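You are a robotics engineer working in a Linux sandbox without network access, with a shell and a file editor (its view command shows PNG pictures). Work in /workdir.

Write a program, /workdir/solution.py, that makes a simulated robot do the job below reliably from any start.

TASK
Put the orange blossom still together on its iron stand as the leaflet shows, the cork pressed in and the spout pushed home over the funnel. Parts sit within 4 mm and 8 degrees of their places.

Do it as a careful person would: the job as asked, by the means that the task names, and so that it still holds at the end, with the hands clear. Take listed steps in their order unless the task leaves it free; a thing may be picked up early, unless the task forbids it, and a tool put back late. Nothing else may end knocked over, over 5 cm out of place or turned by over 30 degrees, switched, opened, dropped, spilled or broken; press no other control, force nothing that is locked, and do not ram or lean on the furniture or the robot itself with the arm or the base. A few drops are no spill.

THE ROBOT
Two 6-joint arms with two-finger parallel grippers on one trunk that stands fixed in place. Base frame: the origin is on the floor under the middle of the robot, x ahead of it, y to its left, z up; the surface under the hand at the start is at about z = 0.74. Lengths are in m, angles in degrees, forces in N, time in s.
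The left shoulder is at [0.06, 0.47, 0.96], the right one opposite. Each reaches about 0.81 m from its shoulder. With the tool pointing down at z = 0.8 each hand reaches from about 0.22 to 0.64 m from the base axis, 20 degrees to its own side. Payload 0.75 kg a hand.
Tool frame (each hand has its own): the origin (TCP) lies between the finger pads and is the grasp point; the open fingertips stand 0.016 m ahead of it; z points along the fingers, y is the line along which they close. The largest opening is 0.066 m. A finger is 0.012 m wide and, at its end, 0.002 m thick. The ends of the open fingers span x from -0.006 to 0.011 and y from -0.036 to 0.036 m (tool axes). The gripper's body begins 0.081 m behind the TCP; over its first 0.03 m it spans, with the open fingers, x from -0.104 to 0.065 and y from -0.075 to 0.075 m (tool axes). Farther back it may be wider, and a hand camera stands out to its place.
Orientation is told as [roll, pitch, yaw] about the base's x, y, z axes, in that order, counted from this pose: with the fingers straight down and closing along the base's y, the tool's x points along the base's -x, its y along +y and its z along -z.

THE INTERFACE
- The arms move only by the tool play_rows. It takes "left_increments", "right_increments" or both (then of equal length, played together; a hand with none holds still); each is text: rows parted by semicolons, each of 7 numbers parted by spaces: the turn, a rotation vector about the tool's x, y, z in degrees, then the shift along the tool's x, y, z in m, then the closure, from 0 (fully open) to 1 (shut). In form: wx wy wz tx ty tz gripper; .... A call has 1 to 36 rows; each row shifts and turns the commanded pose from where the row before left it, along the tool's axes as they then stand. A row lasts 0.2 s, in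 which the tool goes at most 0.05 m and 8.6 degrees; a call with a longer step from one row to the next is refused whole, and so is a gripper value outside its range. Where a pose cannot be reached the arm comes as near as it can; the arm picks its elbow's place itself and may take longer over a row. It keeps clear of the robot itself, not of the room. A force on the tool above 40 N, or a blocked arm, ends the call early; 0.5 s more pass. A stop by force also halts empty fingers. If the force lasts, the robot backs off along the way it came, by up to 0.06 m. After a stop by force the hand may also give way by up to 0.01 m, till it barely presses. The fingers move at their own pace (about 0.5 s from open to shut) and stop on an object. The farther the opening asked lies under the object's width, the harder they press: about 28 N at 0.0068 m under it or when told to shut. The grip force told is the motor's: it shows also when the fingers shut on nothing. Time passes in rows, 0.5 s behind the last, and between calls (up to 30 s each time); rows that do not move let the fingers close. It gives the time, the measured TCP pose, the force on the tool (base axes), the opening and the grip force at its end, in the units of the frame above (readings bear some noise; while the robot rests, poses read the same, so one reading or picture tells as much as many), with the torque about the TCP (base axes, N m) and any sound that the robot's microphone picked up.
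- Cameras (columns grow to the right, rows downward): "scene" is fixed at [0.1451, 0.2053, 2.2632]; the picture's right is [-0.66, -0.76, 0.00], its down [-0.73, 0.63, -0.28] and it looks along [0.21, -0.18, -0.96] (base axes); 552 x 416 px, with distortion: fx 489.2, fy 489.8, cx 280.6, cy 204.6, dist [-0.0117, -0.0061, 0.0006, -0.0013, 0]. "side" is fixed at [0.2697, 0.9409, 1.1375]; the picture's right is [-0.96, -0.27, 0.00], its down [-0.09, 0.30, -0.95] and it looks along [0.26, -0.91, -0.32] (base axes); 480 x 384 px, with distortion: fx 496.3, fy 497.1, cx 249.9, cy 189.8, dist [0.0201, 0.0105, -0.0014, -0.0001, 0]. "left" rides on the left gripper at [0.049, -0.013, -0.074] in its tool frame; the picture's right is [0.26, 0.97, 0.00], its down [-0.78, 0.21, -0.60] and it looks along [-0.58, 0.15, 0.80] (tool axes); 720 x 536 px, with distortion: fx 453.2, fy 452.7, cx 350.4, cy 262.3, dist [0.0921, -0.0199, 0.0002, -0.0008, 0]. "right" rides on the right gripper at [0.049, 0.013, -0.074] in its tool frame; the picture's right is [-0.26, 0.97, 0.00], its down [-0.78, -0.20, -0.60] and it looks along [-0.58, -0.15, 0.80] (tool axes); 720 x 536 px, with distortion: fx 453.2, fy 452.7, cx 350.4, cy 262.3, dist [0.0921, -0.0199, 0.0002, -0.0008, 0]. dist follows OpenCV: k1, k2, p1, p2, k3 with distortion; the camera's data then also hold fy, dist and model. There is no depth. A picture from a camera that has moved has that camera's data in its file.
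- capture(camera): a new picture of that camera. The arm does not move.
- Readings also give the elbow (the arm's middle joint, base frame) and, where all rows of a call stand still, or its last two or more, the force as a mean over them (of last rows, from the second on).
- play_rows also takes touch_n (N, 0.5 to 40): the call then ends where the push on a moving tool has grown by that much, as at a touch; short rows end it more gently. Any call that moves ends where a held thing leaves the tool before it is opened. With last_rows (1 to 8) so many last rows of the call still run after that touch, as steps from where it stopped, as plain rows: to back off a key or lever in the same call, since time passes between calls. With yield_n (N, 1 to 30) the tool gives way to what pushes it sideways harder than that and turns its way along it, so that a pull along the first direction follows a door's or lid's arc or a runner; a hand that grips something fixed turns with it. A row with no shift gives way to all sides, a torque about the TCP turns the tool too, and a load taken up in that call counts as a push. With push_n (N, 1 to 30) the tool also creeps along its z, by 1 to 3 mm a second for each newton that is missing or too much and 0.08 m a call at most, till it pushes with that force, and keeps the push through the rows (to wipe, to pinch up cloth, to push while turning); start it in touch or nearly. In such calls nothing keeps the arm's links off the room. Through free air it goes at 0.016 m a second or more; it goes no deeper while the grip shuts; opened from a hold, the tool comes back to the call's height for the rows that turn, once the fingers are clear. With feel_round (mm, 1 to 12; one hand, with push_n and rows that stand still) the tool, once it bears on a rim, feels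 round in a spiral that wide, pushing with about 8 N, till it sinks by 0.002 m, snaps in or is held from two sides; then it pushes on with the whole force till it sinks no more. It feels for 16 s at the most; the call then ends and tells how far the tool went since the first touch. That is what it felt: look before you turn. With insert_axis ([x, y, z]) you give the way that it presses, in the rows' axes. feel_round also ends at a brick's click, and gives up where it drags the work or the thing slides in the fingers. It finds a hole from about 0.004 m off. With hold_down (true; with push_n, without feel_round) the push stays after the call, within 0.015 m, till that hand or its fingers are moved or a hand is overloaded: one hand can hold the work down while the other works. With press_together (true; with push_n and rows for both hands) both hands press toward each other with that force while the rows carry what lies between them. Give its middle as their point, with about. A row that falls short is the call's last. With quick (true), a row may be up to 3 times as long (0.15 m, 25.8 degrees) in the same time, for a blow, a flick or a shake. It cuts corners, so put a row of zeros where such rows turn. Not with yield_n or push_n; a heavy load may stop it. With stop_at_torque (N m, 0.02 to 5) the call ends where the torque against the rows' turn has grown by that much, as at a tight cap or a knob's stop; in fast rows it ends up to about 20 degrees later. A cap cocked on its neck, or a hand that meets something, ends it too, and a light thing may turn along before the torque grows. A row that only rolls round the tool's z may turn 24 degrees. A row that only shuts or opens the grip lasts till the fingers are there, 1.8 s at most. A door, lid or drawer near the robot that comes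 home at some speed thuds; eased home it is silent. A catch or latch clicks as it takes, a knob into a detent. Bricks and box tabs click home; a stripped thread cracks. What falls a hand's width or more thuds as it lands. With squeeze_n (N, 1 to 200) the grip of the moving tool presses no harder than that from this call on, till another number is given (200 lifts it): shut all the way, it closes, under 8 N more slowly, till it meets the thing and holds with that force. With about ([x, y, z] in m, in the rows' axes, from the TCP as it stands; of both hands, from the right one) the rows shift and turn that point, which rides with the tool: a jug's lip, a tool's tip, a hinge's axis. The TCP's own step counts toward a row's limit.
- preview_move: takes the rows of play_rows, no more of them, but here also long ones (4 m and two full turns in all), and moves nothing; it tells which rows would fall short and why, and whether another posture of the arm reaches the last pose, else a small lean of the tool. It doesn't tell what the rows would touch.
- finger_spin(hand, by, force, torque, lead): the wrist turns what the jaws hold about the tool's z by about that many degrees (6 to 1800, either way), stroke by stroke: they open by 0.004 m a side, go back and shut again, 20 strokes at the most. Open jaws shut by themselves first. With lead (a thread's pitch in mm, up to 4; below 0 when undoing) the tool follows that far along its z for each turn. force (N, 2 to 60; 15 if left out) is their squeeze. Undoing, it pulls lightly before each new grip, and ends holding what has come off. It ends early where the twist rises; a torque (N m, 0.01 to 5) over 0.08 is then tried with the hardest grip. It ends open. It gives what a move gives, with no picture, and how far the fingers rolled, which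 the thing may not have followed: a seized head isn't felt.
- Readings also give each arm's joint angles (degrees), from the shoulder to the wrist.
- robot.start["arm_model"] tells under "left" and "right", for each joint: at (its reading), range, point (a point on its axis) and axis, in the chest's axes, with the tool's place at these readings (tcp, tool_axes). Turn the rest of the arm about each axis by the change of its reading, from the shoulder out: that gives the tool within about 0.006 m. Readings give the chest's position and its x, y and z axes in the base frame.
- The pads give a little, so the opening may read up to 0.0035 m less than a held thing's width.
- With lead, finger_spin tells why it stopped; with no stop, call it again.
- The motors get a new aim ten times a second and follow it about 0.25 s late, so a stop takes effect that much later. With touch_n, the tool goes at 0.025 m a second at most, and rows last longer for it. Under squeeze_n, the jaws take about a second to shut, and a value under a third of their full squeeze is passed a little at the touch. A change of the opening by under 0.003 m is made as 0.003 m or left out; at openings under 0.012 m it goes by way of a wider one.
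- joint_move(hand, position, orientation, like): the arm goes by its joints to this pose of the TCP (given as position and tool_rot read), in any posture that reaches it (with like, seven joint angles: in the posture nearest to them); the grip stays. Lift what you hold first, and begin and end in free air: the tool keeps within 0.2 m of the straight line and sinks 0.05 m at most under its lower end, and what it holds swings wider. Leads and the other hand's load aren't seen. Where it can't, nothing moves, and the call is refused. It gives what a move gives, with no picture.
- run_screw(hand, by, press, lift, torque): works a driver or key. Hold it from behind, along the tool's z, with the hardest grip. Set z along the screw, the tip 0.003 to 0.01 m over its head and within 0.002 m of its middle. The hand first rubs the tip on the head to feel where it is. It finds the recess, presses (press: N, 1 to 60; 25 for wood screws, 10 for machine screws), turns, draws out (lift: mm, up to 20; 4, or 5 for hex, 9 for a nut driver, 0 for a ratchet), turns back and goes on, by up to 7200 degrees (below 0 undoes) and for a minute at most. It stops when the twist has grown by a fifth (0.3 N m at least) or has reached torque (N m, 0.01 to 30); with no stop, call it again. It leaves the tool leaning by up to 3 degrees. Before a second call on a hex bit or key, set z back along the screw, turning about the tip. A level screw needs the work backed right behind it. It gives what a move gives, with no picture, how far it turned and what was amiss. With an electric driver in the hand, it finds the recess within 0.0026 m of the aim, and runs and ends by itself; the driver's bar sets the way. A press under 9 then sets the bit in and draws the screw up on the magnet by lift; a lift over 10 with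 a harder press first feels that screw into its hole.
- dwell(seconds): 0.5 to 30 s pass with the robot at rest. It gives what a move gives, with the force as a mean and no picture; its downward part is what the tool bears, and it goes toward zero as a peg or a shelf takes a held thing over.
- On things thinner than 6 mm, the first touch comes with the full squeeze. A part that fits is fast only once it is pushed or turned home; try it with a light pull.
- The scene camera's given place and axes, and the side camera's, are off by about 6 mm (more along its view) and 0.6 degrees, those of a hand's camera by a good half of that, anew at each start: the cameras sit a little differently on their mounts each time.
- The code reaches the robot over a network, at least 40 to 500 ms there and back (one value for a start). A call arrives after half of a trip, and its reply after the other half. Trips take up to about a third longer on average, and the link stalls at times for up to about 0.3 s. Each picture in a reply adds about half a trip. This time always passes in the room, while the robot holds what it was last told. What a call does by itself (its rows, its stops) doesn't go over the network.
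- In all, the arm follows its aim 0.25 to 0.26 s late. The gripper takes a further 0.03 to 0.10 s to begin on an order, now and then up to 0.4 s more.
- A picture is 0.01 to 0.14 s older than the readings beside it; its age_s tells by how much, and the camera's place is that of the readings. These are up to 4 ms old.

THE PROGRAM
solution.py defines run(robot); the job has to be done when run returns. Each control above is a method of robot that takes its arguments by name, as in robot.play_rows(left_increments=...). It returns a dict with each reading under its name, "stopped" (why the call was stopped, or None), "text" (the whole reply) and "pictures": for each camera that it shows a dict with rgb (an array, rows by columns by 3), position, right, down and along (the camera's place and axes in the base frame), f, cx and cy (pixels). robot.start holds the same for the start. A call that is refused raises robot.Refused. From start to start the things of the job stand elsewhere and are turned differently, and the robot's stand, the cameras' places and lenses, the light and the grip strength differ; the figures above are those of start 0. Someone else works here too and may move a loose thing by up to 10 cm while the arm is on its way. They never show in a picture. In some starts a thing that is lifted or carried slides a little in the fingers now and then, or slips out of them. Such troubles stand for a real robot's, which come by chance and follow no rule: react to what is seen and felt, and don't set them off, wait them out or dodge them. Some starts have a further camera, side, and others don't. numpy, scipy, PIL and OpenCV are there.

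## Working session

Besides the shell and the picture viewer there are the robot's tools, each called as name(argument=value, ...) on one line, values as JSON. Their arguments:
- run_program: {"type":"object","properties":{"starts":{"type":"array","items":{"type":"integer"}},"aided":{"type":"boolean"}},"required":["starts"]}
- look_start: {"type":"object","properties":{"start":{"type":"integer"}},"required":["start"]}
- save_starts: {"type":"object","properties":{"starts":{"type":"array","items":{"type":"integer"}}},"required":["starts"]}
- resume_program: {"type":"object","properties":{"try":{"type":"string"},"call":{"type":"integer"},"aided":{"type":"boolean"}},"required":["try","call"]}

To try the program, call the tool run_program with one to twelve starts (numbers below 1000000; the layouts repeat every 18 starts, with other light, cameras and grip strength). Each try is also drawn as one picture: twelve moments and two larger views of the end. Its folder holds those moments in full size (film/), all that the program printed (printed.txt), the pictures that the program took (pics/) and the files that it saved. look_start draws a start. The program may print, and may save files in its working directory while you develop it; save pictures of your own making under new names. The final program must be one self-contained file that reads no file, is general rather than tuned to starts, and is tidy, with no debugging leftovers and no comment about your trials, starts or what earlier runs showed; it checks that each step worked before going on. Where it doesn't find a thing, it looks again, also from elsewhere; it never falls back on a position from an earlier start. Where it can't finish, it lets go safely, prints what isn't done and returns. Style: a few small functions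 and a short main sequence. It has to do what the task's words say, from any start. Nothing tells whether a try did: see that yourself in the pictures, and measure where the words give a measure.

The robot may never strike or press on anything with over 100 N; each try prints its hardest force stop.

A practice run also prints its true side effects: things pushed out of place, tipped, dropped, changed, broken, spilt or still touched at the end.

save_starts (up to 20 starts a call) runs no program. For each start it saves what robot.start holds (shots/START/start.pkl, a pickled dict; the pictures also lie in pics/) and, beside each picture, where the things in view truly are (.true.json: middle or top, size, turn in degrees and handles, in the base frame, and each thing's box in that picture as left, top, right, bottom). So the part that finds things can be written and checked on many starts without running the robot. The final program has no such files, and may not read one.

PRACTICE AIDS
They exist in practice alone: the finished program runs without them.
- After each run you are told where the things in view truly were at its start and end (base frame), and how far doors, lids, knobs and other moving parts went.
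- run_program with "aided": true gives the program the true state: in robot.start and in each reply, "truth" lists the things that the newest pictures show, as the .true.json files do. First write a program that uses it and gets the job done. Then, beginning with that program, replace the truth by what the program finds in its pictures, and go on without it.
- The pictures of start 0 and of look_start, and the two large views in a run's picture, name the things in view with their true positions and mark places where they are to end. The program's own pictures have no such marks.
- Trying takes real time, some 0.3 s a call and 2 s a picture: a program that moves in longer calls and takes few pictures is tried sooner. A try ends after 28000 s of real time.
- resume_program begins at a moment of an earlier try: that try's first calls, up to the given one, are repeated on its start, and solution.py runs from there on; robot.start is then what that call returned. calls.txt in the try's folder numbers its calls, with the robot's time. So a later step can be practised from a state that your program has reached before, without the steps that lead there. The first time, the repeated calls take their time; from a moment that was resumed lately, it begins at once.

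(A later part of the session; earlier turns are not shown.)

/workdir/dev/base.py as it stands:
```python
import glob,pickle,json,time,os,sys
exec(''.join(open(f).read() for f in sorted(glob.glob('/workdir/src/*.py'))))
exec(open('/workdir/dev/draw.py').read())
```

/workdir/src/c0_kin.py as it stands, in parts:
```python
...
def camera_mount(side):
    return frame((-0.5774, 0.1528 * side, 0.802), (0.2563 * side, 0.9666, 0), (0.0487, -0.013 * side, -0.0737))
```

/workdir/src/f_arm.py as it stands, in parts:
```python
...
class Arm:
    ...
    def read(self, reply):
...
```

```bash
cd /workdir; cut -c1-230 runs/014_start17/log.txt | head -150
```

```text
  3    4   go r 13 at [ 318 -470 1101] miss [-1.8  0.3  0.8] 0.6d sag [ 0.4  0.5 -0.3 -0.5  0.1  0.3] F [ 4.4 -0.1  2. ] gap 66.0
  4   10   go l 13 at [  399   369  1081] miss [-0.2  0.3 -2.6] 0.9d sag [ 0.5 -0.1 -0.4 -0.9  0.2  0.6] F [ 6.3 -2.2  2.7] gap 66.0
  5   10 look l  +boiler LOST stand,pan,sieve,ring,cooler,cork,lid,bottle,funnel,spout,cork block,funnel block
  6   19   go l 11 at [  292   214  1086] miss [-0.5  1.3  1.9] 0.8d sag [ 0.2  0.2 -0.3 -0.1  0.   0.3] F [-2.2  2.6 -1.3] gap 66.0
  7   19 look l boile 0.87 +pan +sieve +ring LOST stand,cooler,cork,lid,bottle,funnel,spout,cork block,funnel block
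  8   28   go l 11 at [  304    75  1084] miss [-0.9 -1.9 -0.2] 0.4d sag [-0.1 -0.1  0.2 -0.  -0.2 -0.4] F [-4.7  7.6 -4.7] gap 66.0
  9   28 look l ring 0.89 sieve 0.87 +stand +cooler +bottle +funnel LOST cork,lid,spout,cork block,funnel block
 10   37   go l 19 at [  320   471  1098] miss [-0.2  1.8 -1.6] 0.8d sag [ 1.1  0.  -0.2 -1.1  0.2  0.9] F [ 4.9 -0.1  2.7] gap 66.0
 11   39   go r 4 at [ 295 -459 1082] miss [ 0.8 -1.9 -1.1] 0.3d sag [ 0.7  0.2 -0.2 -0.4  0.   0.7] F [-1.4  0.5 -1.5] gap 66.0
 12   39 look r coole 0.72 bottl 0.83 +cork +lid LOST spout,cork block,funnel block
 13   47   go r 11 at [ 351 -334 1082] miss [ 0.9  2.1 -0.7] 0.5d sag [ 0.2 -0.2  0.1 -0.1 -0.   0. ] F [-4.3 -2.2 -3.3] gap 66.0
 14   47 look r stand 0.85 ring 0.86 coole 0.73 lid 0.88 bottl 0.78 cork 0.87 funne 0.72 boile 0.79 +cork block +funnel block LOST spout
 15   53   go r 12 at [ 305  -76 1079] miss [-3.3  1.8 -4.1] 0.8d sag [-0.4 -0.4 -0.3  0.4  0.1 -0.2] F [-4.2 -7.  -3.7] gap 66.0
 16   53 look r stand 0.85 pan 0.79 ring 0.88 funne 0.89 cork  0.89 bottl 0.63 sieve 0.86 funne 0.78 +spout
 16   53 ===== inspect
 17   59   go r 19 at [ 318 -472 1105] miss [-1.5 -1.8  4.8] 1.4d sag [ 0.8  0.3 -0.1 -0.6  0.   0.6] F [ 3.1  0.3  3. ] gap 66.0
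 18   61   go l 6 at [ 360  413  977] miss [ 0.7 -0.4 -1.3] 0.7d sag [ 0.9 -0.3 -0.2 -0.8  0.3  1.2] F [ 0.5  0.2  2.2] gap 66.0
 19   61 look l pan 0.78 ring 0.80 +boiler | err [10.2 -1.7 -0. ] tilt 0.1/0.0
 19   61 LEG boiler left ease 0.95 to stand tilt 20 az -139 -> tilt 20 az -53
 19   61 ===== take
 20   69   go l 28 at [ 427  483  888] miss [-0.3 -5.7 -1.7] 0.8d sag [ 0.2 -0.7  0.  -1.1 -0.1  0.6] F [-5.4 -0.9 -0.2] gap 31.1
 21   69 look l boile 0.77 ring 0.76 | err [10.  -1.7  0.1] tilt 0.1/0.0
 22   71   go l 3 at [ 421  482  865] miss [ 1.1 -0.2  0.6] 0.3d sag [ 0.2 -0.8  0.2 -1.2 -0.1  0.8] F [ 4.6  0.4 -1.2] gap 31.1
 23   71 look l boile 0.75 | err [ 9.9 -1.6  0.1] tilt 0.1/0.0
 24   73   go l 4 at [ 414  477  846] miss [-0.1 -0.6  2.3] 0.5d sag [ 0.  -0.2 -0.  -1.1  0.1  0.7] F [ 0.8  0.2  3.2] gap 31.1
 25   74   go l 1 at [ 413  476  842] miss [-1.3 -1.5 -1.6] 0.2d sag [-0.1 -0.2 -0.4 -1.2  0.4  0.8] F [-4.3 -1.   1.7] gap 31.1
 26   74   go l 1 at [ 412  478  842] miss [-2.4  0.7 -1.7] 0.5d sag [-0.1 -0.3 -0.7 -1.   0.4  0.6] F [-4.4 -1.3 -0.8] gap 31.1
 27   75   go l 1 at [ 413  477  843] miss [-0.6 -0.1 -0.5] 0.2d sag [-0.  -0.4 -0.8 -1.1  0.3  0.7] F [-1.6 -1.5 -2.2] gap 31.1
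 28   77 grip l gap 3.0 force 33.1
 28   77 ===== lift
 29   79   go l 6 at [ 414  479  869] miss [ 0.2  1.4 -4.5] 0.7d sag [ 0.  -1.3 -0.5 -0.8  0.2  0.6] F [ 0.2 -0.4 -7.1] gap 3.0
 30   79 look l boile 0.54 stand 0.05 | err [ 11.5   0.3   0.3] tilt 2.0/2.0 pad [-0.1 -0.2 -0.3  1.1  1.5 -0.5]
 30   79 ===== seat
 32   90   go l 44 at [ 470    4  898] miss [-0.2  0.4  8.4] 0.7d sag [-0.1 -0.4 -0.7 -0.4  0.1 -0. ] F [ 0.8 -1.1 -0.8] gap 3.0
 33   96   go r 22 at [475 -97 830] miss [-7.4  5.3 -7.6] 1.3d sag [-0.2 -0.3 -0.1  0.   0.2 -0.3] F [-4.  -3.7  2.3] gap 66.0
 34   96 look r stand 0.81 boile 0.63 ring 0.82 sieve 0.77 f 0.84 f 0.82 | err [ 7.3 -2.8 -0.1] tilt 1.9/1.0 rel [ 0.2  0.4 -0.5] off [ 1.3 -1.1 48.1] pad [-0.6 -0.1  0.7  1.4 -0.3 -0.1]
 35   96 look l boile 0.68 stand 0.81 f 0.78 bottl 0.56 funne 0.84 | err [ 8.2 -2.5 -0.4] tilt 1.7/1.0 rel [ 1.3  0.8 -0.8] off [ 1.5 -0.8 47.8] pad [-0.8 -0.1  0.5  2.3 -0.  -0.3]
 36   98   go l 3 at [ 472    6  873] miss [ 1.7  1.9  0.6] 0.1d sag [ 0.2 -0.3 -0.7 -0.4 -0.1  0.1] F [-6.1  8.5 -3.4] gap 3.0
 37   99   go l 1 at [ 470    5  871] miss [-0.7 -0.1 -1.2] 0.2d sag [ 0.1 -0.4 -0.6 -0.2 -0.2 -0.2] F [-7.4  8.2 -3.8] gap 3.0
 39  111   go r 48 at [ 317   28  850] miss [ 4.  -4.1 -2.8] 1.3d sag [ 0.1 -0.8 -0.1  0.6 -0.5 -0.1] F [-1.9 -6.3  0.4] gap 66.0
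 40  111 look r stand 0.84 boile 0.66 ring 0.86 f 0.44 f 0.40 funne 0.54 | err [ 7.6 -3.1 -0.1] tilt 0.9/1.0 rel [ 0.3 -0.  -0.4] off [-0.5 -2.7 23.3] pad [-0.6 -0.1  0.4  2.3  0.1 -0.2]
 41  111 look l stand 0.79 boile 0.69 funne 0.78 bottl 0.15 | err [ 7.4 -3.   0. ] tilt 0.8/1.0 rel [-0.1  0.1 -0.3] off [-0.8 -2.5 23.3] pad [-0.6 -0.1  0.4  2.3  0.2 -0.2]
 42  113   go l 1 at [ 471    3  867] miss [ 0.6 -2.1  1.7] 0.2d sag [-0.1 -0.9  0.5 -0.  -0.9 -0.2] F [ 5.3 -6.5 -3.4] gap 3.0
 43  114   go l 1 at [ 471    5  861] miss [-0.2 -0.  -4.3] 0.2d sag [-0.1 -1.3  0.5  0.1 -0.7 -0.2] F [ 6.1 -7.5 -2.8] gap 3.0
 44  115   go l 1 at [ 470    5  860] miss [-1.   0.1 -5.2] 0.5d sag [-0.1 -1.7  0.3 -0.2 -0.5 -0.4] F [ 5.7 -6.9 -5. ] gap 3.0
 45  116   go l 1 at [ 471    7  860] miss [ 0.1  1.9 -5.1] 0.6d sag [-0.1 -2.   0.1  0.  -0.4 -0.4] F [-1.   0.  -7.9] gap 3.0
 46  117   go l 1 at [ 470    4  863] miss [-0.7 -0.4 -2.3] 0.5d sag [-0.  -2.4  0.4 -0.4 -0.7 -0. ] F [-0.1  0.  -7.2] gap 3.0
 47  117 look r stand 0.83 boile 0.74 ring 0.86 f 0.45 f 0.27 funne 0.53 | err [ 7.7 -3.  -0.2] tilt 0.5/0.0 rel [ 0.3  0.1 -0.5] off [-0.4 -0.6 15.2] pad [-0.6 -0.1  0.4  2.3  0.1 -0.2]
 48  117 look l stand 0.80 boile 0.65 funne 0.74 | err [ 7.3 -2.9 -0.1] tilt 0.4/0.0 rel [-0.2  0.1 -0.4] off [-0.9 -0.5 15.2] pad [-0.5 -0.1  0.3  2.3  0.2 -0.2]
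 49  119   go l 1 at [ 472    5  864] miss [ 0.9 -0.1 -0.8] 0.2d sag [ 0.  -2.6  0.6 -0.3 -0.6  0.1] F [ 8.8 -9.5 -5.2] gap 3.0
 50  120   go l 1 at [ 471    6  865] miss [ 0.2  1.2 -0.4] 0.2d sag [ 0.1 -2.3 -0.1 -0.2 -0.1 -0.1] F [  7.9 -10.9  -5.6] gap 3.0
 51  121   go l 1 at [ 470    6  865] miss [-1.1  1.1  0.2] 0.3d sag [ 0.  -1.9 -0.6 -0.2  0.  -0.5] F [-3.7  3.3 -5.4] gap 3.0
 52  122   go l 1 at [ 470    3  871] miss [-0.3 -2.1  5.6] 0.6d sag [-0.  -1.6 -0.3 -0.5 -0.3 -0.1] F [-4.7  6.3 -4.4] gap 3.0
 53  122   go l 1 at [ 473    4  871] miss [ 2.2 -1.1  6.2] 0.8d sag [ 0.  -1.3  0.2 -0.3 -0.3 -0.1] F [ 2.  -2.3 -2.7] gap 3.0
 54  122 look r stand 0.84 boile 0.69 f 0.43 ring 0.86 f 0.24 funne 0.53 | err [ 7.4 -2.8  0. ] tilt 0.8/1.0 rel [-0.1  0.1 -0.4] off [ 3.2 -1.6 23.3] pad [-0.5 -0.1  0.3  2.3  0.2 -0.1]
 55  122 look l stand 0.79 boile 0.66 funne 0.75 bottl 0.12 | err [ 7.2 -2.7 -0.1] tilt 0.8/1.0 rel [-0.4  0.4 -0.5] off [ 3.  -1.2 23.2] pad [-0.5 -0.1  0.3  2.3  0.2 -0.1]
 56  124   go l 1 at [ 471    6  865] miss [ 0.5  1.   0.1] 0.3d sag [ 0.1 -1.  -0.3 -0.1  0.1 -0.4] F [ 1.8 -2.4 -2.3] gap 3.0
 57  125   go l 1 at [ 470    5  867] miss [-1.1 -0.1  1.3] 0.2d sag [ 0.  -0.8 -0.4 -0.2 -0.  -0.3] F [-7.4  8.1 -3.9] gap 3.0
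 58  126   go l 1 at [ 471    4  866] miss [-0.3 -0.2  0.8] 0.3d sag [-0.1 -0.8 -0.3 -0.  -0.2 -0.2] F [-6.1  7.  -3.2] gap 3.0
 59  127   go l 1 at [ 472    6  865] miss [ 1.3  0.9 -0.2] 0.5d sag [ 0.2 -0.8 -0.5 -0.5  0.  -0.1] F [ 0.6 -1.3 -1.4] gap 3.0
 60  128   go l 1 at [ 470    5  865] miss [-0.4  0.4 -0.5] 0.4d sag [ 0.1 -0.7 -0.6  0.  -0.  -0.6] F [-6.6  8.1 -3.9] gap 3.0
 61  128 look r stand 0.83 boile 0.73 f 0.46 ring 0.86 f 0.28 funne 0.56 | err [ 8.3 -2.2 -0.6] tilt 0.8/1.0 rel [ 0.8  0.8 -1. ] off [  0.1   0.1  17.7] pad [-0.6 -0.1  0.3  2.3  0.2 -0.1]
 62  128 look l stand 0.80 boile 0.65 funne 0.73 bottl 0.05 | err [ 6.9 -2.5 -2.4] tilt 0.6/1.0 rel [-0.7  0.5 -2.7] off [-0.4 -0.1 18. ] pad [-0.6 -0.1  0.2  2.3  0.3 -0.2]
 63  130   go l 4 at [ 471    3  860] miss [ 0.3 -1.6  3.4] 0.4d sag [-0.  -0.6 -0.2 -0.1 -0.2 -0.4] F [-0.5 -0.8 -1.2] gap 3.0
 64  132   go l 4 at [ 472    5  849] miss [ 0.9 -0.1  1.1] 0.2d sag [ 0.1 -0.6 -0.  -0.1 -0.2 -0.2] F [ 1.2 -0.9 -0.9] gap 3.0
 65  133   go l 1 at [ 472    5  849] miss [ 0.9  0.1  2. ] 0.2d sag [ 0.1 -0.5  0.2 -0.2 -0.4 -0.2] F [-1.6  2.9  2. ] gap 3.0
 66  133 look r stand 0.77 boile 0.72 ring 0.86 f 0.46 f 0.30 funne 0.56 | err [ 7.8 -2.2  0.4] tilt 0.4/0.0 rel [ 0.2  0.6  0.1] off [ 0.5 -0.   0.8] pad [-0.5 -0.1  0.3  2.3  0.3 -0.1]
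 66  133 ===== let_go
 68  136 grip l gap 14.0 force 0.0
 69  139   go l 11 at [ 467   18  907] miss [ 4.8  1.3 -3.7] 1.1d sag [ 0.1 -1.3  0.3 -0.1 -0.1 -0.1] F [ 7.3 -9.   0.4] gap 14.0
 70  139 look r stand 0.76 boile 0.76 ring 0.87 f 0.61 f 0.80 funne 0.55 | err [ 7.4 -2.9 -0.2] tilt 0.3/0.0 rel [-0.1  0.1 -0.5] off [ 0.2  0.4  0.2]
 71  139 look l boile 0.75 stand 0.76 funne 0.70 bottl 0.68 | err [ 8.3 -2.8 -0.3] tilt 0.3/0.0 rel [ 0.8  0.4 -0.6] off [ 1.1  0.7  0.1]
 71  139 ===== inspect
 72  147   go r 33 at [ 319 -469 1105] miss [-0.5  1.7  5.3] 2.0d sag [ 0.6  0.3 -0.1 -0.6  0.1  0.4] F [ 4.8  0.1  2.8] gap 66.0
 73  153   go l 12 at [ 585  316  950] miss [-0.9 -0.9 -0.6] 0.3d sag [ 0.1 -1.2 -0.1 -0.4  0.2  0.1] F [ 9.1 -3.1 -0.2] gap 66.0
 74  153 look l  +pan | err [10.2 -1.6  0.4] tilt 0.1/0.0
 74  153 LEG pan left ease 1.00 to boiler tilt 20 az -76 -> tilt 20 az -114
 74  153 ===== take
 75  159   go l 22 at [ 628  380  867] miss [ 0.1 -1.2  6.9] 0.5d sag [ 0.  -0.4 -0.3 -0.6  0.1  0. ] F [-9.5  0.  -0.7] gap 40.0
 76  159 look l pan 0.75 coole 0.82 ring 0.83 funne 0.73 | err [10.  -3.1  0.5] tilt 0.1/0.0
 77  161   go l 4 at [ 629  370  835] miss [-0.5 -0.8 -0.5] 0.6d sag [ 0.1 -0.7  0.  -1.  -0.4  0.2] F [-3.2  1.1  0.8] gap 40.0
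 78  161 look l pan 0.71 coole 0.81 ring 0.82 funne 0.76 | err [10.1 -2.8  0.6] tilt 0.1/0.0
 79  163   go l 4 at [ 633  364  818] miss [ 1.8  0.1  3.4] 0.6d sag [-0.  -0.4  0.3 -0.6 -0.3  0.1] F [ 1.9  0.1  1.9] gap 40.0
 80  164   go l 1 at [ 630  363  814] miss [-1.5 -1.  -0.8] 0.3d sag [-0.  -0.2 -0.4 -0.9  0.   0.4] F [-0.1 -0.7  2. ] gap 40.0
 81  165   go l 1 at [ 631  365  814] miss [-0.1  1.  -0.6] 0.4d sag [ 0.  -0.5  0.1 -0.8 -0.5  0.2] F [-9.8  1.   1.6] gap 40.0
 82  166   go l 1 at [ 631  365  810] miss [-0.3  1.1 -4.2] 0.4d sag [ 0.1 -0.7 -0.2 -0.6  0.   0. ] F [ 9.6 -0.3 -0.9] gap 40.0
 83  167   go l 1 at [ 630  364  811] miss [-1.6 -0.4 -3.2] 0.4d sag [ 0.1 -0.9 -0.6 -1.   0.2  0.4] F [-1.8  1.2 -3.5] gap 40.0
 84  168 grip l gap 9.9 force 32.8
 84  168 ===== lift
 85  170   go l 6 at [ 628  363  833] miss [ -2.8   0.3 -11.9] 1.3d sag [ 0.1 -2.1 -0.5 -0.7  0.   0.3] F [ 1.7  0.2 -6.1] gap 9.7
 86  172   go l 3 at [ 633  362  848] miss [ 1.8 -0.7  2.9] 0.5d sag [-0.  -2.  -0.1 -0.7  0.   0.3] F [11.4 -1.  -3.5] gap 9.7
 87  172 look l pan 0.40 ring 0.81 | err [ 12.4   0.1   4.8] tilt 3.3/6.0 pad [-0.  -0.3 -1.5  3.  -0.4 -1.9]
 87  172 ===== seat
 88  178   go l 26 at [ 453   65  953] miss [ 1.7  0.3  6.1] 1.0d sag [-0.2 -1.6  0.3  0.2 -0.1 -0.2] F [ 4.8 -4.3 -1.1] gap 9.7
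 89  182   go r 16 at [438 -93 924] miss [-6.4  1.4 -4. ] 1.3d sag [-0.   0.3 -0.4  1.  -0.2 -1.1] F [-4.1 -3.5  0.4] gap 66.0
 90  182 look r pan 0.67 boile 0.79 ring 0.86 f 0.51 f 0.81 | err [ 7.4 -1.6 -0.7] tilt 3.0/3.0 rel [-0.   0.8 -0.2] off [-2.8  1.9 46.3] pad [-0.3 -0.6 -0.8  6.2 -0.7 -3.1]
 91  182 look l pan 0.56 spout 0.85 boile 0.86 f 0.73 funne 0.83 lid 0.90 | err [ 7.4 -1.6 -0.8] tilt 3.1/3.0 rel [-0.3  0.7 -0.2] off [-3.1  1.8 46.3] pad [-0.9 -0.5 -1.2  6.6 -0.3 -2.7]
 92  185   go l 3 at [ 455   66  927] miss [ 1.   0.8 -2.2] 0.6d sag [ 0.  -2.1  1.   0.2 -0.8 -0.3] F [ 8.5 -6.2 -2.7] gap 9.7
 93  186   go l 1 at [ 454   66  928] miss [-0.   1.2 -1. ] 0.2d sag [ 0.1 -1.9  0.4  0.1 -0.4 -0.2] F [ 8.1 -6.9 -2.3] gap 9.7
 94  187   go l 1 at [ 452   66  928] miss [-1.2  1.3 -1.3] 0.2d sag [ 0.2 -1.7 -0.2 -0.1 -0.2  0.1] F [-2.7  3.8 -4.4] gap 9.7
 95  188   go l 1 at [ 452   66  929] miss [-1.3  0.4  0. ] 0.1d sag [ 0.1 -1.5 -0.6  0.  -0.2  0.1] F [-3.8  3.3 -4.6] gap 9.7
 97  198   go r 38 at [ 353   32  885] miss [-1.6 -1.5 -9.1] 1.5d sag [-0.1 -0.5 -0.3  0.5 -0.4 -0.3] F [-0.3  0.9  2.7] gap 66.0
 98  198 look r pan 0.60 boile 0.68 stand 0.79 f 0.82 f 0.69 funne 0.56 | err [ 8.8 -2.9 -0.5] tilt 0.4/0.0 rel [ 0.9 -0.5  0.3] off [ 0.2 -1.4 29.8] pad [-0.9 -0.6 -1.4  6.6 -0.3 -2.8]
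 99  198 look l pan 0.52 boile 0.84 spout 0.84 lid 0.87 cork 0.80 funne 0.89 | err [ 8.5 -2.7 -0.7] tilt 0.2/0.0 rel [ 0.6 -0.7  0. ] off [-0.2 -1.6 29.5] pad [-0.2 -0.6 -1.5  7.  -0.3 -2.3]
100  200   go l 1 at [ 455   64  926] miss [ 1.3 -1.1  4.3] 0.4d sag [ 0.  -1.4  0.1  0.3 -0.5 -0.3] F [ 3.4 -3.6  0. ] gap 9.7
101  201   go l 1 at [ 453   65  920] miss [-0.2 -0.4 -1.7] 0.4d sag [-0.1 -1.3 -0.5  0.3  0.3 -0.3] F [ 1.5 -0.6 -2. ] gap 9.7
102  202   go l 1 at [ 453   65  923] miss [-0.8 -0.2  0.8] 0.3d sag [-0.1 -1.2 -0.4  0.1  0.1 -0.1] F [-4.8  3.9 -4.4] gap 9.7
103  202 look r pan 0.56 boile 0.63 stand 0.77 f 0.82 f 0.70 funne 0.57 | err [ 8.4 -2.4 -0.7] tilt 0.0/0.0 rel [ 0.7 -0.2  0.3] off [-0.8 -0.2 20.8] pad [ 0.  -0.6 -1.7  7.1 -0.4 -2.1]
104  202 look l pan 0.51 spout 0.83 lid 0.88 cork 0.85 | err [ 8.3 -2.4 -0.8] tilt 0.1/0.0 rel [ 0.6 -0.3  0.1] off [-1.  -0.3 20.6] pad [ 0.3 -0.7 -1.7  7.2 -0.4 -1.8]
105  204   go l 1 at [ 454   66  921] miss [ 1.1  0.8 -0.2] 0.2d sag [ 0.1 -1.4 -0.1 -0.1 -0.3  0.2] F [ 8.6 -6.8 -2.7] gap 9.7
106  204   go l 1 at [ 453   64  920] miss [ 0.2 -0.7 -1.4] 0.5d sag [ 0.  -1.5 -0.3  0.1  0.2 -0.3] F [ 8.4 -6.8 -3. ] gap 9.7
107  205   go l 1 at [ 452   65  921] miss [-0.7 -0.3 -0.2] 0.2d sag [-0.  -1.6 -0.2  0.1 -0.  -0.2] F [-0.2  0.5 -5.9] gap 9.7
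108  206   go l 1 at [ 452   65  922] miss [-0.8  0.3  0.2] 0.4d sag [-0.  -1.6 -0.1 -0.  -0.4  0.1] F [-0.4  0.2 -5.5] gap 9.7
109  207   go l 1 at [ 453   66  922] miss [ 0.   0.6  0.3] 0.2d sag [-0.  -1.6 -0.   0.2 -0.6 -0. ] F [ 5.3 -3.5 -3.7] gap 9.7
110  207 look r pan 0.53 boile 0.64 stand 0.76 f 0.81 f 0.67 funne 0.56 | err [ 8.5 -2.2 -0.7] tilt 0.4/1.0 rel [ 0.9 -0.3  0.2] off [  0.6   0.6  20.7] pad [ 0.3 -0.6 -1.8  7.2 -0.4 -1.8]
111  207 look l pan 0.53 spout 0.82 lid 0.88 cork 0.87 | err [ 8.6 -2.2 -0.8] tilt 0.4/1.0 rel [ 0.9 -0.3  0.1] off [  0.7   0.6  20.6] pad [ 0.5 -0.7 -1.8  7.3 -0.4 -1.7]
112  209   go l 1 at [ 454   65  922] miss [ 1.5  0.   0.8] 0.3d sag [ 0.  -1.6  0.2  0.3 -0.4 -0.1] F [ 8.8 -6.7 -2.6] gap 9.7
113  210   go l 1 at [ 452   64  922] miss [-0.3 -1.2  0.3] 0.4d sag [ 0.1 -1.6  0.1 -0.1 -0.2  0. ] F [ 6.9 -6.  -2.4] gap 9.7
114  211   go l 1 at [ 452   66  921] miss [-0.8  0.5  0. ] 0.2d sag [ 0.  -1.4 -0.2 -0.2 -0.1 -0.1] F [ 0.2  1.  -5.2] gap 9.7
115  212   go l 1 at [ 452   66  922] miss [-0.1  0.5  0.3] 0.4d sag [ 0.  -1.3 -0.4 -0.  -0.1  0.2] F [-2.8  2.1 -3.8] gap 9.7
116  212   go l 1 at [ 452   65  923] miss [-0.   0.2  1.3] 0.2d sag [-0.  -1.1 -0.4  0.2 -0.1 -0. ] F [-5.4  4.3 -3.9] gap 9.7
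117  212 look r pan 0.54 boile 0.66 stand 0.74 f 0.82 f 0.68 funne 0.56 | err [ 8.5 -2.4 -0.6] tilt 0.7/1.0 rel [ 0.9 -0.5  0.4] off [-0.2  0.4 20.9] pad [ 0.5 -0.7 -1.8  7.3 -0.4 -1.6]
118  212 look l pan 0.53 spout 0.84 lid 0.88 cork 0.87 | err [ 8.4 -2.5 -0.7] tilt 0.6/1.0 rel [ 0.8 -0.5  0.3] off [-0.3  0.3 20.8] pad [ 0.6 -0.7 -1.8  7.4 -0.4 -1.5]
119  215   go l 4 at [ 452   65  916] miss [ 0.3 -0.2  4.1] 0.5d sag [-0.  -0.7 -0.3  0.2 -0.2 -0.5] F [ 2.3 -2.9 -0.6] gap 9.7
120  216   go l 5 at [ 453   64  908] miss [ 0.4 -0.9  3.4] 0.5d sag [-0.1 -0.4 -0.3  0.2 -0.  -0.5] F [-1.4  2.4 -1.7] gap 9.7
121  218   go l 3 at [ 454   64  905] miss [ 1.6 -1.2  4.9] 0.8d sag [-0.  -0.  -0.2  0.   0.2 -0.3] F [ 0.5 -1.5  5.9] gap 9.7
122  218 look r pan 0.56 boile 0.61 stand 0.74 f 0.81 f 0.63 funne 0.56 | err [ 9.6 -2.1  0.7] tilt 1.0/0.0 rel [ 2.1 -0.1  2. ] off [ 3.3 -1.4  4.5] pad [ 0.6 -0.7 -1.9  7.5 -0.3 -1.6]
122  218 ===== let_go
124  221 grip l gap 22.5 force 0.1
125  223   go l 8 at [ 457   86  964] miss [ 2.2  1.6 -0.9] 0.8d sag [ 0.1 -0.8 -0.8 -0.2  0.6  0.2] F [ 1.4 -1.7 -4.2] gap 22.5
126  223 look r pan 0.57 boile 0.61 stand 0.73 f 0.87 funne 0.57 f 0.85 | err [11.3 -1.5  1. ] tilt 1.1/0.0 rel [ 3.9  0.6  2.4] off [ 5.1  0.4  4.9]
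127  223 look l pan 0.77 spout 0.72 lid 0.87 f 0.85 cork  0.71 cork 0.81 | err [ 9.4 -1.8 -0.2] tilt 0.1/0.0 rel [ 2.3  0.6  1.2] off [ 3.5  0.3  3.7]
127  223 ===== inspect
128  230   go r 25 at [ 321 -469 1107] miss [ 0.6  1.2  7.2] 1.9d sag [ 0.4  0.2  0.3 -0.6 -0.2  0.5] F [ 4.5  0.7  2.3] gap 66.0
129  233   go l 10 at [ 411  241  918] miss [ 3.  -2.4 11.7] 1.4d sag [ 0.1  0.2  0.2 -0.3  0.1  0.1] F [ 1.2 -0.6  2. ] gap 66.0
130  233 look l stand 0.66 spout 0.89 funne 0.90 +sieve | err [ 7.2 -0.8  0.4] tilt 0.0/0.0
130  233 LEG sieve left ease 0.84 to pan tilt 25 az 90 -> tilt 25 az -14
130  233 ===== take
132  246   go l 46 at [ 329  149  818] miss [-1.6  1.9 -0.7] 0.8d sag [-0.2  0.4 -0.6  0.3  0.3 -0.3] F [ 0.5 -0.8  2.6] gap 49.0
133  246 look l sieve 0.80 | err [ 7.2 -0.8  0.3] tilt 0.1/0.0
134  247   go l 3 at [ 331  157  793] miss [ 1.3 -1.2 -0.7] 0.3d sag [-0.1 -0.1  0.2  0.1 -0.2 -0.2] F [ 0.1 -1.7  2.9] gap 49.0
135  247 look l sieve 0.87 | err [ 7.1 -1.1  0.4] tilt 0.1/0.0
136  249   go l 4 at [ 330  166  775] miss [ 0.1 -0.7  0.9] 0.3d sag [-0.1 -0.   0.3 -0.  -0.2 -0.4] F [ 0.5 -1.2  2.3] gap 49.0
137  250   go l 1 at [ 330  168  774] miss [-0.   0.3 -0.5] 0.2d sag [-0.   0.1  0.  -0.   0.1 -0.2] F [ 0.4 -2.   2.2] gap 49.0
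138  252 grip l gap 20.7 force 33.5
138  252 ===== lift
139  254   go l 6 at [ 329  172  795] miss [-1.3  3.8 -8.5] 1.4d sag [ 0.1 -1.2  0.1  0.1 -0.  -0.2] F [-1.5 -0.3 -4.1] gap 20.7
140  255   go l 2 at [ 330  166  806] miss [-0.2 -2.1  2.9] 0.6d sag [-0.1 -0.7  0.1 -0.   0.1 -0.2] F [ 3.7 -4.9 -3.1] gap 20.7
141  255 look l sieve 0.64 ring 0.74 | err [ 6.8 -0.2 -0.4] tilt 0.7/1.0 pad [-1.  -0.   1.5  0.5 -0.2 -0.3]
141  255 ===== seat
```

```bash
cd /workdir && cut -c1-200 runs/014_start17/log.txt | sed -n '151,$p' | grep -v ' go ' ; ls runs/014_start17 | head -5; head -c 600 runs/014_start17/calls.txt; cat > dev/mo.py <<'E'
import sys,cv2,numpy as np,glob
d=glob.glob('/workdir/runs/%s*'%sys.argv[1])[0]; sc=float(sys.argv[2]); ims=[cv2.imread('%s/o%04d.jpg'%(d,int(n))) for n in sys.argv[3:]]
ims=[cv2.resize(i,None,fx=sc,fy=sc,interpolation=cv2.INTER_AREA) for i in ims]; cols=min(len(ims),2 if sc>0.7 else 3 if sc>0.5 else 4)
while len(ims)%cols: ims.append(0*ims[0])
cv2.imwrite('/workdir/v/m.png',np.vstack([np.hstack(ims[r:r+cols]) for r in range(0,len(ims),cols)]))
E
python3 dev/mo.py 014 1 90 98 99 126
```

```text
144  268 look r pan 0.73 sieve 0.74 f 0.60 f 0.49 ring 0.85 | err [ 8.2 -2.6  0.3] tilt 0.9/1.0 rel [-0.7 -1.2  0.4] off [-1.7 -0.2 89.4] pad [ 0.   0.2 -0.7  0.5  0.2 -0.2]
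145  268 look l sieve 0.67 funne 0.76 | err [ 8.  -2.5  0.2] tilt 0.8/1.0 rel [-0.9 -1.   0.3] off [-1.9  0.  89.3] pad [ 0.4  0.3 -0.9  0.1  0.2 -0.2]
152  283 look r pan 0.71 f 0.41 sieve 0.71 f 0.52 funne 0.67 | err [ 7.8 -2.3 -0.3] tilt 0.8/1.0 rel [-1.2 -0.5 -0.2] off [-0.2  0.5 72.8] pad [ 0.4  0.2 -0.9 -0.1  0.2 -0.3]
153  283 look l sieve 0.69 funne 0.77 | err [ 7.6 -2.2 -0.3] tilt 0.8/1.0 rel [-1.4 -0.4 -0.2] off [-0.4  0.6 72.8] pad [ 0.5  0.2 -1.   0.   0.1 -0.1]
157  287 look r pan 0.66 sieve 0.70 f 0.43 f 0.56 funne 0.67 | err [ 9.1 -2.2 -0.1] tilt 0.4/0.0 rel [ 0.2 -0.2  0.1] off [ 0.2 -1.2 61.1] pad [ 0.4  0.2 -1.  -0.1  0.2 -0.2]
158  287 look l pan 0.75 sieve 0.73 funne 0.82 | err [ 9.  -2.1  0.7] tilt 0.4/0.0 rel [-0.2  0.2  0.7] off [-0.2 -0.8 60.7] pad [ 0.4  0.2 -1.  -0.   0.1 -0.1]
164  293 look r pan 0.66 sieve 0.71 f 0.43 f 0.57 funne 0.68 | err [ 8.8 -2.4 -0.1] tilt 0.4/1.0 rel [-0.4 -0.3  0.3] off [  1.6   0.6  61.3] pad [ 0.3  0.2 -1.  -0.1  0.2 -0.2]
165  293 look l pan 0.75 sieve 0.70 funne 0.81 | err [ 9.  -2.5 -0.1] tilt 0.4/1.0 rel [-0.5 -0.   0.3] off [  1.5   1.   61.3] pad [ 0.3  0.2 -0.9 -0.1  0.1 -0.1]
167  295 look r pan 0.65 sieve 0.71 f 0.43 f 0.54 funne 0.67 | err [ 9.5 -2.2 -0.2] tilt 0.3/0.0 rel [ 0.1 -0.   0.2] off [ 0.1 -1.  61.2] pad [ 0.3  0.1 -1.  -0.1  0.2 -0.2]
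168  295 look l pan 0.74 sieve 0.74 funne 0.80 | err [ 9.4 -2.2 -0.2] tilt 0.2/0.0 rel [-0.4  0.1  0.3] off [-0.4 -0.9 61.3] pad [ 0.3  0.2 -0.9 -0.1  0.1 -0.2]
174  300 look r pan 0.66 sieve 0.72 f 0.45 f 0.54 funne 0.67 | err [ 9.5 -3.5  0.5] tilt 0.4/0.0 rel [ 0.  -1.1  1. ] off [-1.  -1.1 63. ] pad [ 0.3  0.2 -1.  -0.1  0.2 -0.2]
175  300 look l pan 0.75 sieve 0.73 funne 0.77 | err [ 9.4 -2.4 -0.6] tilt 0.3/0.0 rel [-0.3  0.3 -0.2] off [-1.3 -0.7 62.8] pad [ 0.3  0.2 -1.  -0.1  0.1 -0.2]
190  316 look r pan 0.69 f 0.31 f 0.32 funne 0.66 | err [ 9.1 -2.5  0.6] tilt 0.0/0.0 rel [-0.4 -0.1  1.1] off [-0.5 -0.1  1.1] pad [ 0.3  0.2 -1.  -0.1  0.1 -0.2]
190  316 ===== let_go
192  319 grip l gap 32.7 force 0.1
194  322 look r pan 0.72 f 0.46 f 0.61 funne 0.66 | err [ 9.4 -2.3  0.6] tilt 0.1/0.0 rel [-0.3  0.   1. ] off [-0.3  0.   1. ]
195  322 look l pan 0.68 sieve 0.58 | err [ 9.2 -2.9 -1.4] tilt 1.1/0.0 rel [ 0.2 -0.5 -1.1] off [ 0.2 -0.5 -1.1]
195  322 ===== inspect
198  336 look l  +ring | err [ 7.9 -2.9  0. ] tilt 0.1/0.0
198  336 LEG ring left ease 1.00 to pan tilt 20 az -178 -> tilt 20 az -123
198  336 ===== take
200  340 look l ring 0.81 | err [ 7.9 -2.6  0. ] tilt 0.2/0.0
202  341 look l ring 0.85 | err [ 7.9 -2.5  0.1] tilt 0.1/0.0
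206  347 grip l gap 5.1 force 33.2
206  347 ===== lift
209  350 look l  | err [14.7 -2.7  0.6] tilt 0.4/1.0 pad [ 0.  0.  0.  0.  0.  0.]
209  350 Traceback (most recent call last):
  File "solution.py", line 1530, in run
    inspect(b,p); leg=Planner(b,p).plan(); carry(b,p,leg)
                                           ~~~~~^^^^^^^^^
  File "solution.py", line 1500, in g
    r=f(*a,**k)
  File "solution.py", line 1406, in carry
    lift(bench, leg.arm)
    ~~~~^^^^^^^^^^^^^^^^
  File "solution.py", line 1500, in g
    r=f(*a,**k)
  File "solution.py", line 1326, in lift
    raise Trouble(f"the {part.name} didn't come along")
<run_path>.Trouble: the ring didn't come along

calls.txt
film
film.png
log.txt
o0005.jpg
1 0.1 s capture
2 0.6 s capture
3 4.2 s play_rows
4 9.7 s play_rows
5 9.9 s capture
6 19.0 s play_rows
7 19.2 s capture
8 27.6 s play_rows
9 27.8 s capture
10 37.3 s play_rows
11 39.2 s play_rows
12 39.3 s capture
13 47.2 s play_rows
14 47.4 s capture
15 53.1 s play_rows
16 53.3 s capture
17 59.2 s play_rows
18 61.1 s play_rows
19 61.3 s capture
20 68.8 s play_rows
21 68.9 s capture
22 70.7 s play_rows
23 70.8 s capture
24 72.7 s play_rows
25 73.5 s play_rows
26 74.4 s play_rows
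27 75.2 s play_rows
28 76.9 s play_rows
29 78.7 s play_rows
30 78.9 s capture
31 88.1 s play_rows
32 90.4 s play_row
```

View /workdir/v/m.png

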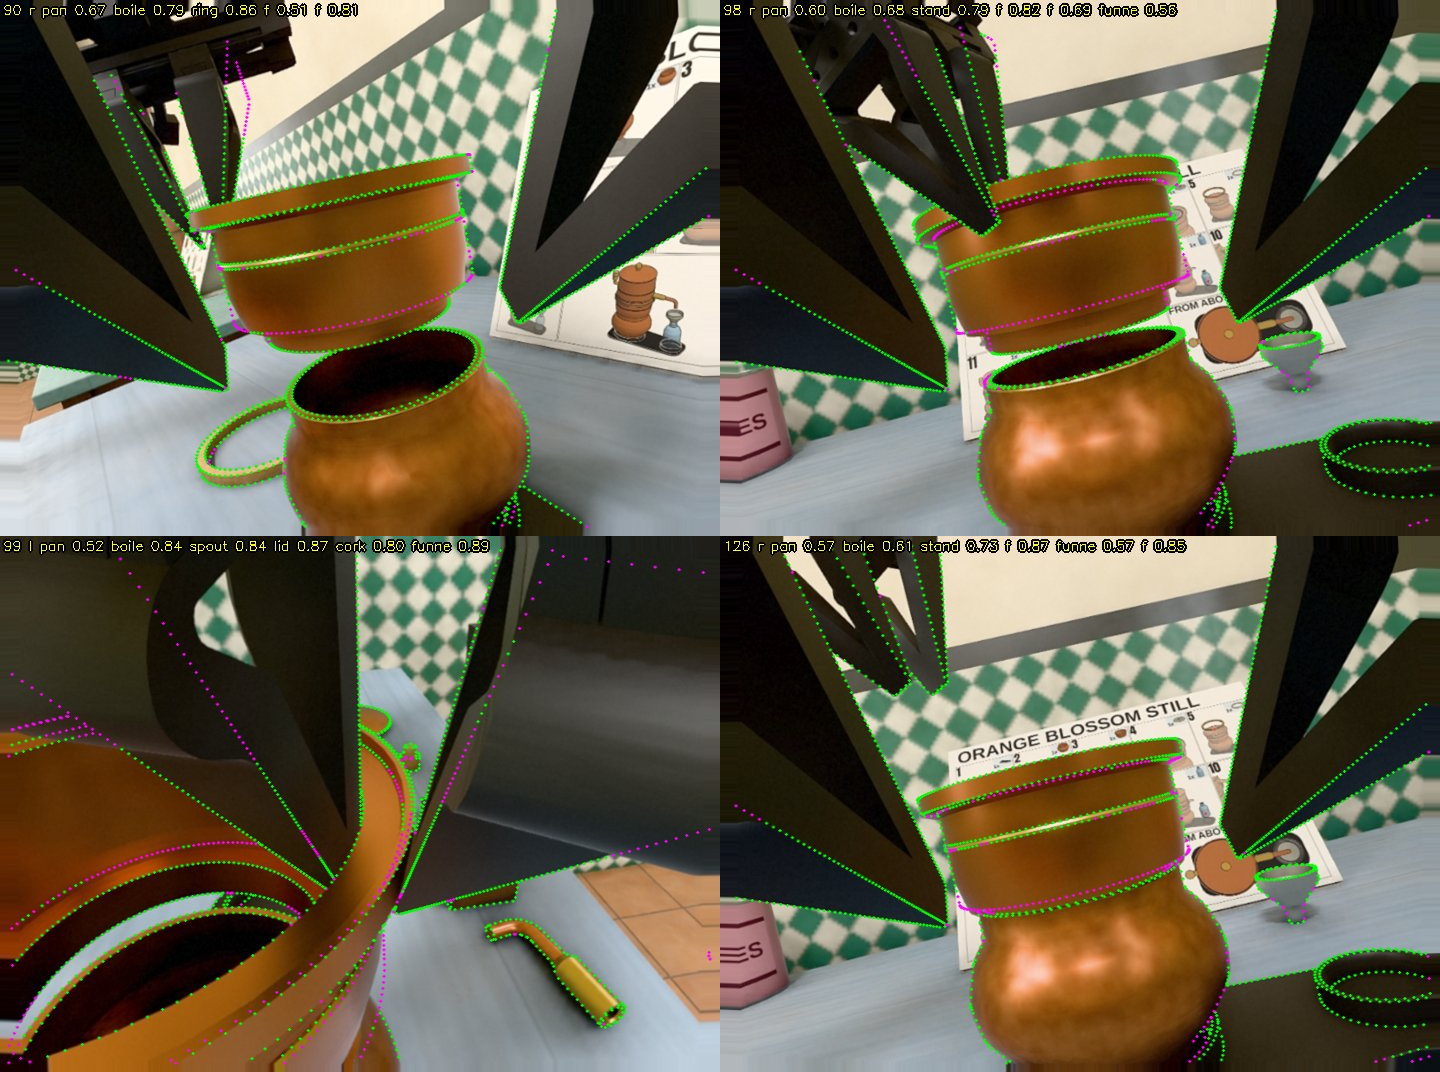

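```bash
cd /workdir && python3 dev/mo.py 014 1 209 195 175 87; ls runs/014_start17/pics | head -4; wc -l dev/calib.py dev/t8.py; cat dev/calib.py | head -70
```

```text
000_left.json
000_left.png
000_right.json
000_right.png
  57 dev/calib.py
  47 dev/t8.py
 104 total
from scipy.spatial import cKDTree
def swing(view,shift,at_px):
    a,b=view.rays(np.array([at_px,at_px+shift]))
    view.at=nudged(view.at,np.r_[0,0,0,np.cross(b,a)])
def shape_jac(E,names,PERT,keys):
    """d(pixel normal)/d(param) for edges E whose bodies are called names"""
    v=E.view; px,nrm=E.pixels(); J=np.zeros((len(px),len(keys)))
    for i,(b,n) in enumerate(zip(E.bodies,names)):
        m=np.flatnonzero(E.owner==i)
        if not len(m): continue
        eye=apply(inv(b.at),v.at[:3,3]); L=E.local[m]
        f=lambda a: np.c_[a[:,:3],0.003*a[:,6:9]]
        for j,(pn,k) in enumerate(keys):
            if pn!=n.rstrip('2'): continue
            o=[]
            for S in PERT[n,k]:
                e=S.edges(eye,1); d,idx=cKDTree(f(e)).query(f(L)); q=e[idx]
                p=q[:,:3]+q[:,3:6]*((L[:,:3]-q[:,:3])*q[:,3:6]).sum(1)[:,None]
                o.append(np.where(d<0.0012,((v.project(apply(b.at,p))-px[m])*nrm[m]).sum(1),np.nan))
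            a=(o[1]-o[0])/0.4; a=np.where(np.isnan(a),np.where(np.isnan(o[1]),np.nan_to_num(-o[0]/0.2),o[1]/0.2),a)
            J[m,j]=a
    return J
def calibrate(items,keys,sig,widths,only=None,verbose=True):
    """items: list of dict(sights=[(view,{name:body},others)], priors={obj:(pose,spread)})"""
    for width in widths:
        SH=shapes(); PERT={}
        for n,k in keys:
            for nn in ([n,'finger2'] if n=='finger' else [n]):
                PERT[nn,k]=[build(nn,{**PAR[n],k:PAR[n][k]+d}) for d in(-.2,.2)]
        H=np.diag([sig(n,k)**-2. for n,k in keys]); g=H@np.array([PAR0[n][k]-PAR[n][k] for n,k in keys]); tr=[]
        for it in items:
            for v,B,O in it['sights']:
                for n,b in B.items(): b.shape=SH[n]
            pri=it['priors']; free=list(pri)
            refine([(v,list(B.values()),O) for v,B,O in it['sights']],pri,(width,))
            firm=np.concatenate([pri[x][1]**-2. for x in free]); A=np.diag(firm); a=firm*np.concatenate([change(x.at,pri[x][0]) for x in free]); Bm=np.zeros((len(firm),len(keys)))
            for v,B,O in it['sights']:
                E=Edges(v,list(B.values()),O)
                if only: E.keep(only(E))
                if not len(E.local): continue
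                gaps,trust=E.pulls(*E.search(int(2*width+1)),width); tr.append(trust.mean())
                pick=np.array([[getattr(p,'key',p) is x for x in free] for p in (v,*E.bodies)],float)
                J=E.slopes()@np.kron(pick,np.eye(6)); S=shape_jac(E,list(B),PERT,keys); w=trust/(width+.5)**2
                A+=(J.T*w)@J; a+=(J.T*w)@gaps; Bm+=(J.T*w)@S; H+=(S.T*w)@S; g+=(S.T*w)@gaps
            Ai=np.linalg.inv(A); H-=Bm.T@Ai@Bm; g-=Bm.T@Ai@a; it['back']=(Ai@a,Ai@Bm)
        d=np.linalg.solve(H,g)*1.3; d=np.clip(d,-2,2)
        for (n,k),x in zip(keys,d): PAR[n][k]=round(PAR[n][k]+x,2)
        for it in items:
            for x,s in zip(it['priors'],(it['back'][0]-it['back'][1]@d).reshape(-1,6)): x.at=nudged(x.at,s)
        print('width',width,'trust %.3f'%np.mean(tr),'step %.2f'%abs(d).max(),flush=True)
    sd=np.sqrt(np.diag(np.linalg.inv(H)))
    if verbose:
        for n in dict.fromkeys(n for n,k in keys): print(n,' '.join('%s=%.1f%s'%(k,PAR[n][k],'?' if s>0.5 else '') for (m,k),s in zip(keys,sd) if m==n))
    json.dump(PAR,open('/workdir/d/par.json','w'))
def mount(n):
    s=-1 if n=='left' else 1
    return frame((-0.5774,-s*0.1528,0.802),(-s*0.2563,0.9666,0),(0.0487,s*0.013,-0.0737))
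```

View /workdir/v/m.png

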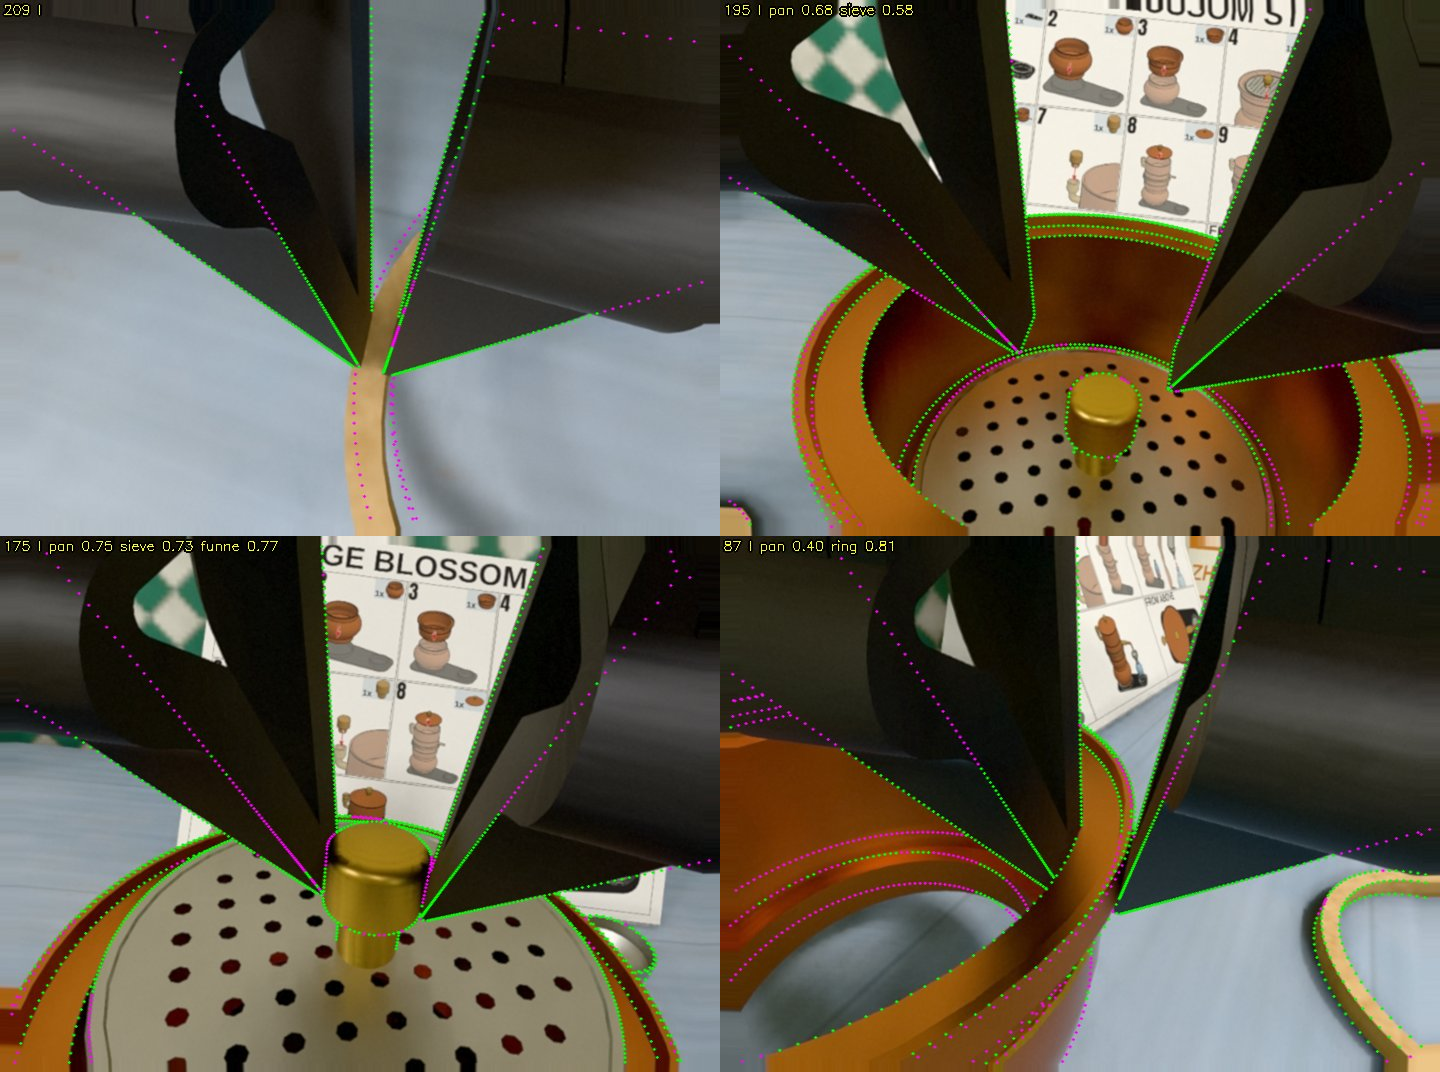

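```bash
cd /workdir && python3 - <<'E'
exec(open('/workdir/dev/base.py').read())
np.set_printoptions(precision=2,suppress=True)
j=json.load(open('runs/014_start17/pics/000_left.json')); print({k:j[k] for k in j if k in('f','fy','cx','cy','dist')})
M=camera_mount(1); f,cx,cy=j['f'],j['cx'],j['cy']
for u,v in ((10,192),(100,208),(200,227),(270,232),(430,270),(600,315),(680,333),(10,199),(220,215),(470,264),(690,334),(0,100),(0,0),(719,0),(719,200),(400,0)):
    d=M[:3,:3]@np.array([(719-u-cx)/f,(535-v-cy)/f,1]); e=M[:3,3]*1000
    print(u,v,'angle in xz %.1f'%np.degrees(np.arctan2(-d[0],d[2])),'at 35mm',e+d/np.hypot(d[0],d[2])*35)
E
```

```text
{'f': 453.2, 'cx': 350.4, 'cy': 262.3, 'fy': 452.7, 'dist': [0.0921, -0.0199, 0.0002, -0.0008, 0]}
10 192 angle in xz 36.4 at 35mm [ 27.94  25.64 -45.52]
100 208 angle in xz 36.8 at 35mm [ 27.73  16.52 -45.67]
200 227 angle in xz 37.1 at 35mm [ 27.61   7.07 -45.77]
270 232 angle in xz 38.3 at 35mm [ 27.     1.   -46.24]
430 270 angle in xz 37.7 at 35mm [ 27.3 -12.2 -46. ]
600 315 angle in xz 36.6 at 35mm [ 27.86 -24.8  -45.58]
680 333 angle in xz 36.4 at 35mm [ 27.92 -30.22 -45.54]
10 199 angle in xz 35.4 at 35mm [ 28.43  25.49 -45.17]
220 215 angle in xz 39.2 at 35mm [ 26.58   5.53 -46.58]
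470 264 angle in xz 39.4 at 35mm [ 26.48 -15.04 -46.66]
690 334 angle in xz 36.5 at 35mm [ 27.86 -30.86 -45.58]
0 100 angle in xz 49.2 at 35mm [ 22.23  27.53 -50.81]
0 0 angle in xz 62.1 at 35mm [ 17.77  26.33 -57.31]
719 0 angle in xz 70.4 at 35mm [ 15.73 -25.5  -61.95]
719 200 angle in xz 51.9 at 35mm [ 21.16 -30.19 -52.09]
400 0 angle in xz 67.4 at 35mm [ 16.4   -6.62 -60.23]
```

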